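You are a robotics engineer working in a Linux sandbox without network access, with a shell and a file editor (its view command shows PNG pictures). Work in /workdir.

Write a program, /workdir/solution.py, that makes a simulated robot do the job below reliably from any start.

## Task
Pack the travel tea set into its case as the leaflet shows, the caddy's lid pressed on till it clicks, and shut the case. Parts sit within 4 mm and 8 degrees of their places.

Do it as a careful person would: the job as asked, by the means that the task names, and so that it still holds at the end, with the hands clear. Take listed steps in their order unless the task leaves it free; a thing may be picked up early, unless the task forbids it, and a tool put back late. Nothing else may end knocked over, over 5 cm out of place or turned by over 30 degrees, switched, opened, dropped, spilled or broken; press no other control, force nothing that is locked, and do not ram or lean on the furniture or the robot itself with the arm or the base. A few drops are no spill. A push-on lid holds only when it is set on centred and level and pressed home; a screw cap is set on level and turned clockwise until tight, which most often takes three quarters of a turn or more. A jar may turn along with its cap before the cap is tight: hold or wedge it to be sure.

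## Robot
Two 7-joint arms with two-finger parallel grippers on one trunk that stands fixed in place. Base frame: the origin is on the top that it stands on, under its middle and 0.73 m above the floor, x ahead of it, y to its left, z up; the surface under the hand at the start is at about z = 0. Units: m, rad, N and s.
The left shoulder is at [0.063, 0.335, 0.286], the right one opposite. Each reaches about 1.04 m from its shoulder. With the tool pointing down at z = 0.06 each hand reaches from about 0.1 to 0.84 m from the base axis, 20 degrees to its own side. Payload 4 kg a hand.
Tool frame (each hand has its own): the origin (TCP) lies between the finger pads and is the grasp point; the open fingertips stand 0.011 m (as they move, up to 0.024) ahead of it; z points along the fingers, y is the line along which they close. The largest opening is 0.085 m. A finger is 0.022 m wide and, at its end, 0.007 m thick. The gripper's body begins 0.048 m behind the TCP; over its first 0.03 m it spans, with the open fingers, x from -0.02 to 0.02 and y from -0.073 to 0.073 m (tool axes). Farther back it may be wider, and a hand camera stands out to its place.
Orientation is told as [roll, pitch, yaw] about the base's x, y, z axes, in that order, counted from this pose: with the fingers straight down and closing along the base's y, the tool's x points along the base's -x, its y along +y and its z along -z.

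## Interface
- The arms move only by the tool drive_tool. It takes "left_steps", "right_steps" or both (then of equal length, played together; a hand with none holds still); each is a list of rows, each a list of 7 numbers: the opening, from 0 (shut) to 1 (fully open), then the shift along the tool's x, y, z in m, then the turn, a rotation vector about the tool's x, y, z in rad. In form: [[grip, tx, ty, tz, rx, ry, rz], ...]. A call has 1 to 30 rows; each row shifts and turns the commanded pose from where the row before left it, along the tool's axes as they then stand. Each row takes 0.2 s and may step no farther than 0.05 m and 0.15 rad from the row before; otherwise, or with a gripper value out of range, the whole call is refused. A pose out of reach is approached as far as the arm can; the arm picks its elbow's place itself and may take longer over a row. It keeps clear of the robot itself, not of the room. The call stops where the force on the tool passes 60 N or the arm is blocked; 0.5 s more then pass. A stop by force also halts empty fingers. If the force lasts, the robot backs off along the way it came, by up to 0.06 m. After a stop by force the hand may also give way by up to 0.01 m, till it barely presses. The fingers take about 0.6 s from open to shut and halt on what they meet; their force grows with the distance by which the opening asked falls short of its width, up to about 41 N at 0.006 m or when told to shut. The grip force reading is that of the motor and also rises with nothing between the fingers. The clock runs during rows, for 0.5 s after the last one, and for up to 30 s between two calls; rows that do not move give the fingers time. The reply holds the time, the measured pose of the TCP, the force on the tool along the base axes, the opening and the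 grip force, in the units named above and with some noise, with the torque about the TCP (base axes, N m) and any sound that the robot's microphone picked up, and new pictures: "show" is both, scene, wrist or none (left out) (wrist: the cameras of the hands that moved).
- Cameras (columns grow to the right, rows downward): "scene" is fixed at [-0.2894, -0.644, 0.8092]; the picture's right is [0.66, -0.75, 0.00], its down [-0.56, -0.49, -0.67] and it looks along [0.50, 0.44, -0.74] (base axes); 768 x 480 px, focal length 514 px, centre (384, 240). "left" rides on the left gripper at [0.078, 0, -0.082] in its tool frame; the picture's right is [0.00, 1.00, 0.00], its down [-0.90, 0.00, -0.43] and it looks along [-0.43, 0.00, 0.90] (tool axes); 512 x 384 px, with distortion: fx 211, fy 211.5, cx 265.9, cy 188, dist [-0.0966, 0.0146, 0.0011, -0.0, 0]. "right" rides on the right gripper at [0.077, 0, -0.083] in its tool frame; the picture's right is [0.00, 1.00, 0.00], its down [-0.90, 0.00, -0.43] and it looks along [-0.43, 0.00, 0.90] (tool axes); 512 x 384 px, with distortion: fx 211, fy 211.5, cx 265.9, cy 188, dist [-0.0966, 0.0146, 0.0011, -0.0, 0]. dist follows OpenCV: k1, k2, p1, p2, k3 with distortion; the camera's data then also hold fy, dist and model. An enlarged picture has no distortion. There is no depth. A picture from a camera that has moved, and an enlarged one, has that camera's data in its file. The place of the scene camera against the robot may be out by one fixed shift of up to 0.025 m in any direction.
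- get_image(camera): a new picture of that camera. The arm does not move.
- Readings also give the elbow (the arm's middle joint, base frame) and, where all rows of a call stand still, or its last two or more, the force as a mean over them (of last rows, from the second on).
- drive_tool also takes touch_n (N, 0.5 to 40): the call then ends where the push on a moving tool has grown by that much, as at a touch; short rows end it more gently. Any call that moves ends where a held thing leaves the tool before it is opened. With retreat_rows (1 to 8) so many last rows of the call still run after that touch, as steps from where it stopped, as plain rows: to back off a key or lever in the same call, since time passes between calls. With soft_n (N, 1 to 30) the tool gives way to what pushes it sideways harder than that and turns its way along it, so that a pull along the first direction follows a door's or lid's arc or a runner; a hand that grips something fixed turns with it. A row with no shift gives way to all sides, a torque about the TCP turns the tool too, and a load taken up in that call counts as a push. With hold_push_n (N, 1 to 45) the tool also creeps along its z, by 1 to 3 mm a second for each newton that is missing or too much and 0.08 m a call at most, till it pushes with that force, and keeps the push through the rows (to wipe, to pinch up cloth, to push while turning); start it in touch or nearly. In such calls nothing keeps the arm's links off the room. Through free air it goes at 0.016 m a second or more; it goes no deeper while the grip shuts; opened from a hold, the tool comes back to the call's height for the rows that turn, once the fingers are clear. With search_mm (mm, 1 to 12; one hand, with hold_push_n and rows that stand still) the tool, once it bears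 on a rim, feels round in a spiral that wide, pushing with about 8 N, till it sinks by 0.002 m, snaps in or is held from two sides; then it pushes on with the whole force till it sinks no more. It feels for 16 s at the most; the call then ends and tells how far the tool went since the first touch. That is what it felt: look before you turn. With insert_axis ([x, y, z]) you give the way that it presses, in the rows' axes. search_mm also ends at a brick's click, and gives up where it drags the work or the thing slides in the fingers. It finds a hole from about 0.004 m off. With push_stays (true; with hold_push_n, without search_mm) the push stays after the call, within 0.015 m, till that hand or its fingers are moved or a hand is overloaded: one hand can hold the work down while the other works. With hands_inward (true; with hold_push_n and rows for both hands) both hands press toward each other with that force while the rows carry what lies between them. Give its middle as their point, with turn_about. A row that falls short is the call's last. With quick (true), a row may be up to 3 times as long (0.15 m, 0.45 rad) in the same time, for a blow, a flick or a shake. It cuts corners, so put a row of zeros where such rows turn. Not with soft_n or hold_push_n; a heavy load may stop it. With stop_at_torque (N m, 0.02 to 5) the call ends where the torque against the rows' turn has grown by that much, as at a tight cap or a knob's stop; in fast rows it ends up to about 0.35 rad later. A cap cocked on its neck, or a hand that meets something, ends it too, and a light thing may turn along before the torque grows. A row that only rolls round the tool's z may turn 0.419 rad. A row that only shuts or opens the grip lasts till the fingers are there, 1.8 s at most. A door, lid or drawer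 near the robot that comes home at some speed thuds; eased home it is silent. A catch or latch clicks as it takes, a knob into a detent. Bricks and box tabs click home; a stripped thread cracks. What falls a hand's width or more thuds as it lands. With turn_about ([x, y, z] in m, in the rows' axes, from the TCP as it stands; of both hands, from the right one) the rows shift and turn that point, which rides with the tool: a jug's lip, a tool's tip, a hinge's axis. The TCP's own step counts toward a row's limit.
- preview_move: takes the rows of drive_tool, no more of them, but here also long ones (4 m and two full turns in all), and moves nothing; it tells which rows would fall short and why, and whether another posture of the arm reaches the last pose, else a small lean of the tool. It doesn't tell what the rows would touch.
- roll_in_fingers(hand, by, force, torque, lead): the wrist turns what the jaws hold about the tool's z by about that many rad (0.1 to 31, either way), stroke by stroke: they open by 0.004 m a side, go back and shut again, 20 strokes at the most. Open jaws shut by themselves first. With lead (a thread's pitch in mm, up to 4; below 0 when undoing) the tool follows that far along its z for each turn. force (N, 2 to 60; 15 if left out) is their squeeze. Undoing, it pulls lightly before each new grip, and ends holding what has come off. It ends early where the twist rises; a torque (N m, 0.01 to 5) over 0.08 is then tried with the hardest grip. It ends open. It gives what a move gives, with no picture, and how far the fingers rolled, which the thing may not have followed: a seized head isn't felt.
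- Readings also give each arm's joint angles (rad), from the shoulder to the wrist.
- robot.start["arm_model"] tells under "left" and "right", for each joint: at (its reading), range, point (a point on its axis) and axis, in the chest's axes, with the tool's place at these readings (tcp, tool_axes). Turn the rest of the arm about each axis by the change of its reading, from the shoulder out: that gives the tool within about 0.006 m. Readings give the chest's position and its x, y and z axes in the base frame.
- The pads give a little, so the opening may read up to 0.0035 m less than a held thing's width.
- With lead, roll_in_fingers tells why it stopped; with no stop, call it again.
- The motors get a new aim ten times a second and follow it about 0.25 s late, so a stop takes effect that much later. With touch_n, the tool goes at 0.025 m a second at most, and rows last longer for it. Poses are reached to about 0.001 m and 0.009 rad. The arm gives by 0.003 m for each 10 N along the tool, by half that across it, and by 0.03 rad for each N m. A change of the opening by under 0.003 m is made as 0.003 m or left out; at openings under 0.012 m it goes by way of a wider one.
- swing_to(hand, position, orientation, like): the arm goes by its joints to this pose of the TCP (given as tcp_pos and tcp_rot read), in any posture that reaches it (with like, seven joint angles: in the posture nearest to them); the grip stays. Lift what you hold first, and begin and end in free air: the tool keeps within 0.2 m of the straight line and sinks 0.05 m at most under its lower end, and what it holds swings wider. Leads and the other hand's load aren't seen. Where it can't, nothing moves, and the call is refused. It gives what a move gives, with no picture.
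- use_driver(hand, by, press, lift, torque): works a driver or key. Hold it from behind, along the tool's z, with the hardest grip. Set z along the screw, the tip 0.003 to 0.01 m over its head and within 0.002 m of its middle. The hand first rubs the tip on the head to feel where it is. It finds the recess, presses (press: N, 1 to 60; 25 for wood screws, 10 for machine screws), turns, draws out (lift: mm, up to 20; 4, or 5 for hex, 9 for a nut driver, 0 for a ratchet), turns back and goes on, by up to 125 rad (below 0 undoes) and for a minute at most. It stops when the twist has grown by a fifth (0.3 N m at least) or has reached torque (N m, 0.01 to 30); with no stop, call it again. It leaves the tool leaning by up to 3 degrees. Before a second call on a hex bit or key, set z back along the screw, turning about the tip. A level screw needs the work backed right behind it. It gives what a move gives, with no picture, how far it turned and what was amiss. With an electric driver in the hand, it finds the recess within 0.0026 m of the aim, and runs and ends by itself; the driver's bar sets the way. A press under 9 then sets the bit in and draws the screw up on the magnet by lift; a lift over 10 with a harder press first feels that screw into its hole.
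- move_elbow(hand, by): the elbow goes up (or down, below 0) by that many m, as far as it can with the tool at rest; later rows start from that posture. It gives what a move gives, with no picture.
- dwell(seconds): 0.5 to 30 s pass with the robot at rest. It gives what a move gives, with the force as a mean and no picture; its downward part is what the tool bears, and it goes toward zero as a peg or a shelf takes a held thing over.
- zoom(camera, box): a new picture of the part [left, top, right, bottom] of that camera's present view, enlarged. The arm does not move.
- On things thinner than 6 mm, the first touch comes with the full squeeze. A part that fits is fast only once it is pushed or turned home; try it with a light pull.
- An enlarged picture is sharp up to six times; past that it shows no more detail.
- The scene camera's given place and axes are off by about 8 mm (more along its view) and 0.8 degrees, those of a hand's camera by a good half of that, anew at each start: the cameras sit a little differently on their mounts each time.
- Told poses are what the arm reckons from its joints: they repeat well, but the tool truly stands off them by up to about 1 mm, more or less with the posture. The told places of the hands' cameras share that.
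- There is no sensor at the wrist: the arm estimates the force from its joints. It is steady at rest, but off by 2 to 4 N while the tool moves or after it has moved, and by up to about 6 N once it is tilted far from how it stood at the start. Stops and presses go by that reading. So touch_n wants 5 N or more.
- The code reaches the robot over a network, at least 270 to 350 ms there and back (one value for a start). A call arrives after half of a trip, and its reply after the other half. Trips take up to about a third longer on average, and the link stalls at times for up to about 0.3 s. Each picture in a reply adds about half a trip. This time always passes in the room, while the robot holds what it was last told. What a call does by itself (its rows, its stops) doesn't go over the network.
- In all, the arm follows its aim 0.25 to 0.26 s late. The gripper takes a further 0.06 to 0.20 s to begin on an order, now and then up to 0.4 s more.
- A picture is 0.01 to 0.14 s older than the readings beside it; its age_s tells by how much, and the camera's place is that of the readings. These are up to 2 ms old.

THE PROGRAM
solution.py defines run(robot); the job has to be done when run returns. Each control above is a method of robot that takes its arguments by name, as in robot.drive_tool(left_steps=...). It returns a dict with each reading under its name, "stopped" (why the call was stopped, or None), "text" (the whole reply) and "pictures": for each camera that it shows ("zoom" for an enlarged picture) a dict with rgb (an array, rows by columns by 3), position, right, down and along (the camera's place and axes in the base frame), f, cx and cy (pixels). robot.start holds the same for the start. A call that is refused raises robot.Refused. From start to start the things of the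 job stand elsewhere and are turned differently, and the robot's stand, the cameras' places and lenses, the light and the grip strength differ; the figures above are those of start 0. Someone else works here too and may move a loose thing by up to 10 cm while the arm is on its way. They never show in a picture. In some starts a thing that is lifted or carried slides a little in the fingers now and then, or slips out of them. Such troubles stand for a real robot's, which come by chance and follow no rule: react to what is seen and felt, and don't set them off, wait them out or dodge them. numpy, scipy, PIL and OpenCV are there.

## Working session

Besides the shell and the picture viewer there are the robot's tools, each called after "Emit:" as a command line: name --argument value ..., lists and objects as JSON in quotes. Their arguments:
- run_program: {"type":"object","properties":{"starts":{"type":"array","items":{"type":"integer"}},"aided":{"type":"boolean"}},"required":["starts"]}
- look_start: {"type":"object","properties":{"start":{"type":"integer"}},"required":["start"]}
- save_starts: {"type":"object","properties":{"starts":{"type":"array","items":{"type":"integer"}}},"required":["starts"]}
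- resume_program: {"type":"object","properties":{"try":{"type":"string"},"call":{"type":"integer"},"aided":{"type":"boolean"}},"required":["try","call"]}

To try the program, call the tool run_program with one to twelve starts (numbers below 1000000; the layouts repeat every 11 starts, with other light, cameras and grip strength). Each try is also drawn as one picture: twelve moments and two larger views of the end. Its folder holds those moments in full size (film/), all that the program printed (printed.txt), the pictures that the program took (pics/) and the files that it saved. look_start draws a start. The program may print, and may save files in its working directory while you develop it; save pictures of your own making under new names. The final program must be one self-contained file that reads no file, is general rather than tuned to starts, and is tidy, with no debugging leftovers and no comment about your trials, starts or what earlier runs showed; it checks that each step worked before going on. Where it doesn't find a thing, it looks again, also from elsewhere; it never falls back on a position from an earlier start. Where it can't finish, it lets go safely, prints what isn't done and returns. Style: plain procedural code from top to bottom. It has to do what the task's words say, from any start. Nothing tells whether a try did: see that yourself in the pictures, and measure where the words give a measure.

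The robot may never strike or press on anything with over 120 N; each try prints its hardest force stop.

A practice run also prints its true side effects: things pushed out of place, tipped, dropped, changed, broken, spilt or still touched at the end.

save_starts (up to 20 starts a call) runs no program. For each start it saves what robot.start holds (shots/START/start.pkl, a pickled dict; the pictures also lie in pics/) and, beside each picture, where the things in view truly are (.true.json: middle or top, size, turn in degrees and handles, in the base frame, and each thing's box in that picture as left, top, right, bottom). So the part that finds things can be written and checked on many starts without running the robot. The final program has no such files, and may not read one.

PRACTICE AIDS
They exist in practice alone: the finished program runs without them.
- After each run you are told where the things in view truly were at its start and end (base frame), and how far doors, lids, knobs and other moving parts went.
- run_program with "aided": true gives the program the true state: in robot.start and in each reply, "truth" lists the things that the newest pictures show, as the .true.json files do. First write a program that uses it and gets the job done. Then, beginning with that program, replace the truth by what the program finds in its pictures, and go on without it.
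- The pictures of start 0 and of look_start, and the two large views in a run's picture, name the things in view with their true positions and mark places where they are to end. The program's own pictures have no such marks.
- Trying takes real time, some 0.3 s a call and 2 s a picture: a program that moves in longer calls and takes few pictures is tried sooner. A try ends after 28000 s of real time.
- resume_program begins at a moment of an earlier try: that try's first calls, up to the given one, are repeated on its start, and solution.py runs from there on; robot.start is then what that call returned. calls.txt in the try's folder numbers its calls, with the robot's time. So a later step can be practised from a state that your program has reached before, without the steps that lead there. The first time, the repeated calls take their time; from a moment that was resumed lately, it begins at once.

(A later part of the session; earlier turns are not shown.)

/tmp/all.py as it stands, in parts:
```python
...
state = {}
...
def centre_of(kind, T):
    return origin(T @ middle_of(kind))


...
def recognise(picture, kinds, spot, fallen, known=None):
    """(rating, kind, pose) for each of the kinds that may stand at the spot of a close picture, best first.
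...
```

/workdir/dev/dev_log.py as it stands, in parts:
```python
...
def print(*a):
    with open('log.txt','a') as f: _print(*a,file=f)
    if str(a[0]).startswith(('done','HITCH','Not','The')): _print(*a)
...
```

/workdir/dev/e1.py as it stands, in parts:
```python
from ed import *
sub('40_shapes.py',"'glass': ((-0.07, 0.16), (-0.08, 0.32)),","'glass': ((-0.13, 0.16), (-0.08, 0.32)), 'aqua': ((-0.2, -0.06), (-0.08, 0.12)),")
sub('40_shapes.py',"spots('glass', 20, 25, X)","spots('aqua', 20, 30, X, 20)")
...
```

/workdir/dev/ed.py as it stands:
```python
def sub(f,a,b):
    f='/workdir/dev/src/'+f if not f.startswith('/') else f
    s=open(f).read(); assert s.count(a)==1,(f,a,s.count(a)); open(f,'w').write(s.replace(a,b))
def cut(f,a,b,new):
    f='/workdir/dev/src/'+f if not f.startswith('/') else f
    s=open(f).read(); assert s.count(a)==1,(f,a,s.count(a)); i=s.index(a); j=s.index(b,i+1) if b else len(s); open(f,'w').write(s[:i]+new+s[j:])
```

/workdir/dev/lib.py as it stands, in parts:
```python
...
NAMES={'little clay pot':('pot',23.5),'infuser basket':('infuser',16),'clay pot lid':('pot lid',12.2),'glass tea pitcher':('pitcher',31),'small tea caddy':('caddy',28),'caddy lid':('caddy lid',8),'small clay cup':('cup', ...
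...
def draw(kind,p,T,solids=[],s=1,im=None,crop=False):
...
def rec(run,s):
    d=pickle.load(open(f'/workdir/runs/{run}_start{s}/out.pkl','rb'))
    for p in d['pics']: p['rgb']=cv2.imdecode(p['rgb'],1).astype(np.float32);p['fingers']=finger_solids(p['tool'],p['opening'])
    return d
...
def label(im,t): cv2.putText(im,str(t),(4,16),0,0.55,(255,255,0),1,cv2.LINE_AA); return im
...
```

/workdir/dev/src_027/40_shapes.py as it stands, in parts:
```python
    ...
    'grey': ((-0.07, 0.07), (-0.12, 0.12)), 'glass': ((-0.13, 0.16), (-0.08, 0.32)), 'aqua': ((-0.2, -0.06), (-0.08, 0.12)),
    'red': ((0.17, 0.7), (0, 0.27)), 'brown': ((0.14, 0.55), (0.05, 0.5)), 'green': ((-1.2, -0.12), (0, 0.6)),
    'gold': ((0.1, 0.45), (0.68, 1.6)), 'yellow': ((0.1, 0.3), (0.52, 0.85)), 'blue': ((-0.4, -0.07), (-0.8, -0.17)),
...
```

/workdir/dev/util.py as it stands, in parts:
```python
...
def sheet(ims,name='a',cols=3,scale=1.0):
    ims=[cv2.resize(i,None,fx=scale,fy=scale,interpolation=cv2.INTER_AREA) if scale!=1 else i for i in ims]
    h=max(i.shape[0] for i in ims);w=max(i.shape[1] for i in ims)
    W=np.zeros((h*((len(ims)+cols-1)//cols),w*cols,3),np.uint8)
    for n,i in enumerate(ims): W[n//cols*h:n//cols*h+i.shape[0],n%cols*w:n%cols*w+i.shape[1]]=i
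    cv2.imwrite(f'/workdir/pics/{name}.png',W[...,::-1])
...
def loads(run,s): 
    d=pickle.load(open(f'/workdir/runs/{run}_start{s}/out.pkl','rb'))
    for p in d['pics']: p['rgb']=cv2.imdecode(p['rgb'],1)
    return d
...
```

```bash
cd /workdir/dev; export OMP_NUM_THREADS=1; python - <<'E'
from ed import *
sub('40_shapes.py',"'brown': ((0.14, 0.55), (0.05, 0.5))","'brown': ((0.28, 0.55), (0.05, 0.6))")
E
cat > t36.py <<'E'
from lib import *
ims=[]
for run,ss in (('023',range(33,43)),('025',(44,45,46,47,48,49)),('026',(44,46,47,49,50)),('027',range(55,66))):
 for s in ss:
  d=rec(run,s)
  for n in d['notes']:
    if n['what'] in('found?','again'):
        st=pickle.loads(n['state']);state.update(st);p=d['pics'][n['pics'][0]]
        if n['what']=='found?' and st['missed'][1]: continue
        k=n['kind'];tr=[t for t in p['truth'] or [] if NAMES.get(t['name'],'x')[0]==k]
        ok=any(norm(np.array(t['centre'])*1e3-centre_of(k,n['T']))<12 for t in tr)
        if k!='pitcher' and k!='scoop' and (not ok and n['score']>0.51 or ok and n['score']<0.54):
            ims.append(cv2.resize(label(draw(k,p,n['T'],[],1),f"{run} {s} {k} {n['what']} {ok} {n['score']:.2f}"),(384,288),interpolation=cv2.INTER_AREA))
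        if k=='scoop' and n['what']=='found?' and (ok or n['score']>0.48):
            r=recognise(p,['scoop'],centre_of(k,n['T']),False);print(ok,'%.2f>%.2f'%(n['score'],r[0][0] if r else 0),end='; ')
sheet(ims,'a',4)
E
python t36.py
```

```text
True 0.15>0.11; True 0.15>0.14; True 0.64>0.62; True 0.77>0.76; True 0.73>0.72; True 0.73>0.70; True 0.47>0.52; True 0.78>0.55; True 0.59>0.58; False 0.53>0.47; True 0.87>0.87; True 0.75>0.66; False 0.51>0.00; True 0.77>0.76; True 0.76>0.76; True 0.77>0.77; True 0.74>0.74; True 0.76>0.77; True 0.80>0.80; True 0.70>0.70; True 0.69>0.69; True 0.77>0.77; True 0.82>0.82; False 0.50>0.00; False 0.49>0.00; True 0.77>0.77; True 0.70>0.70; True 0.69>0.64; True 0.83>0.83; True 0.80>0.80; True 0.75>0.75; True 0.65>0.77; True 0.70>0.70; True 0.81>0.81; True 0.75>0.76; True 0.74>0.74; True 0.82>0.82; True 0.80>0.79; True 0.84>0.84; True 0.79>0.79; True 0.77>0.77; False 0.56>0.56; True 0.71>0.77; 
```

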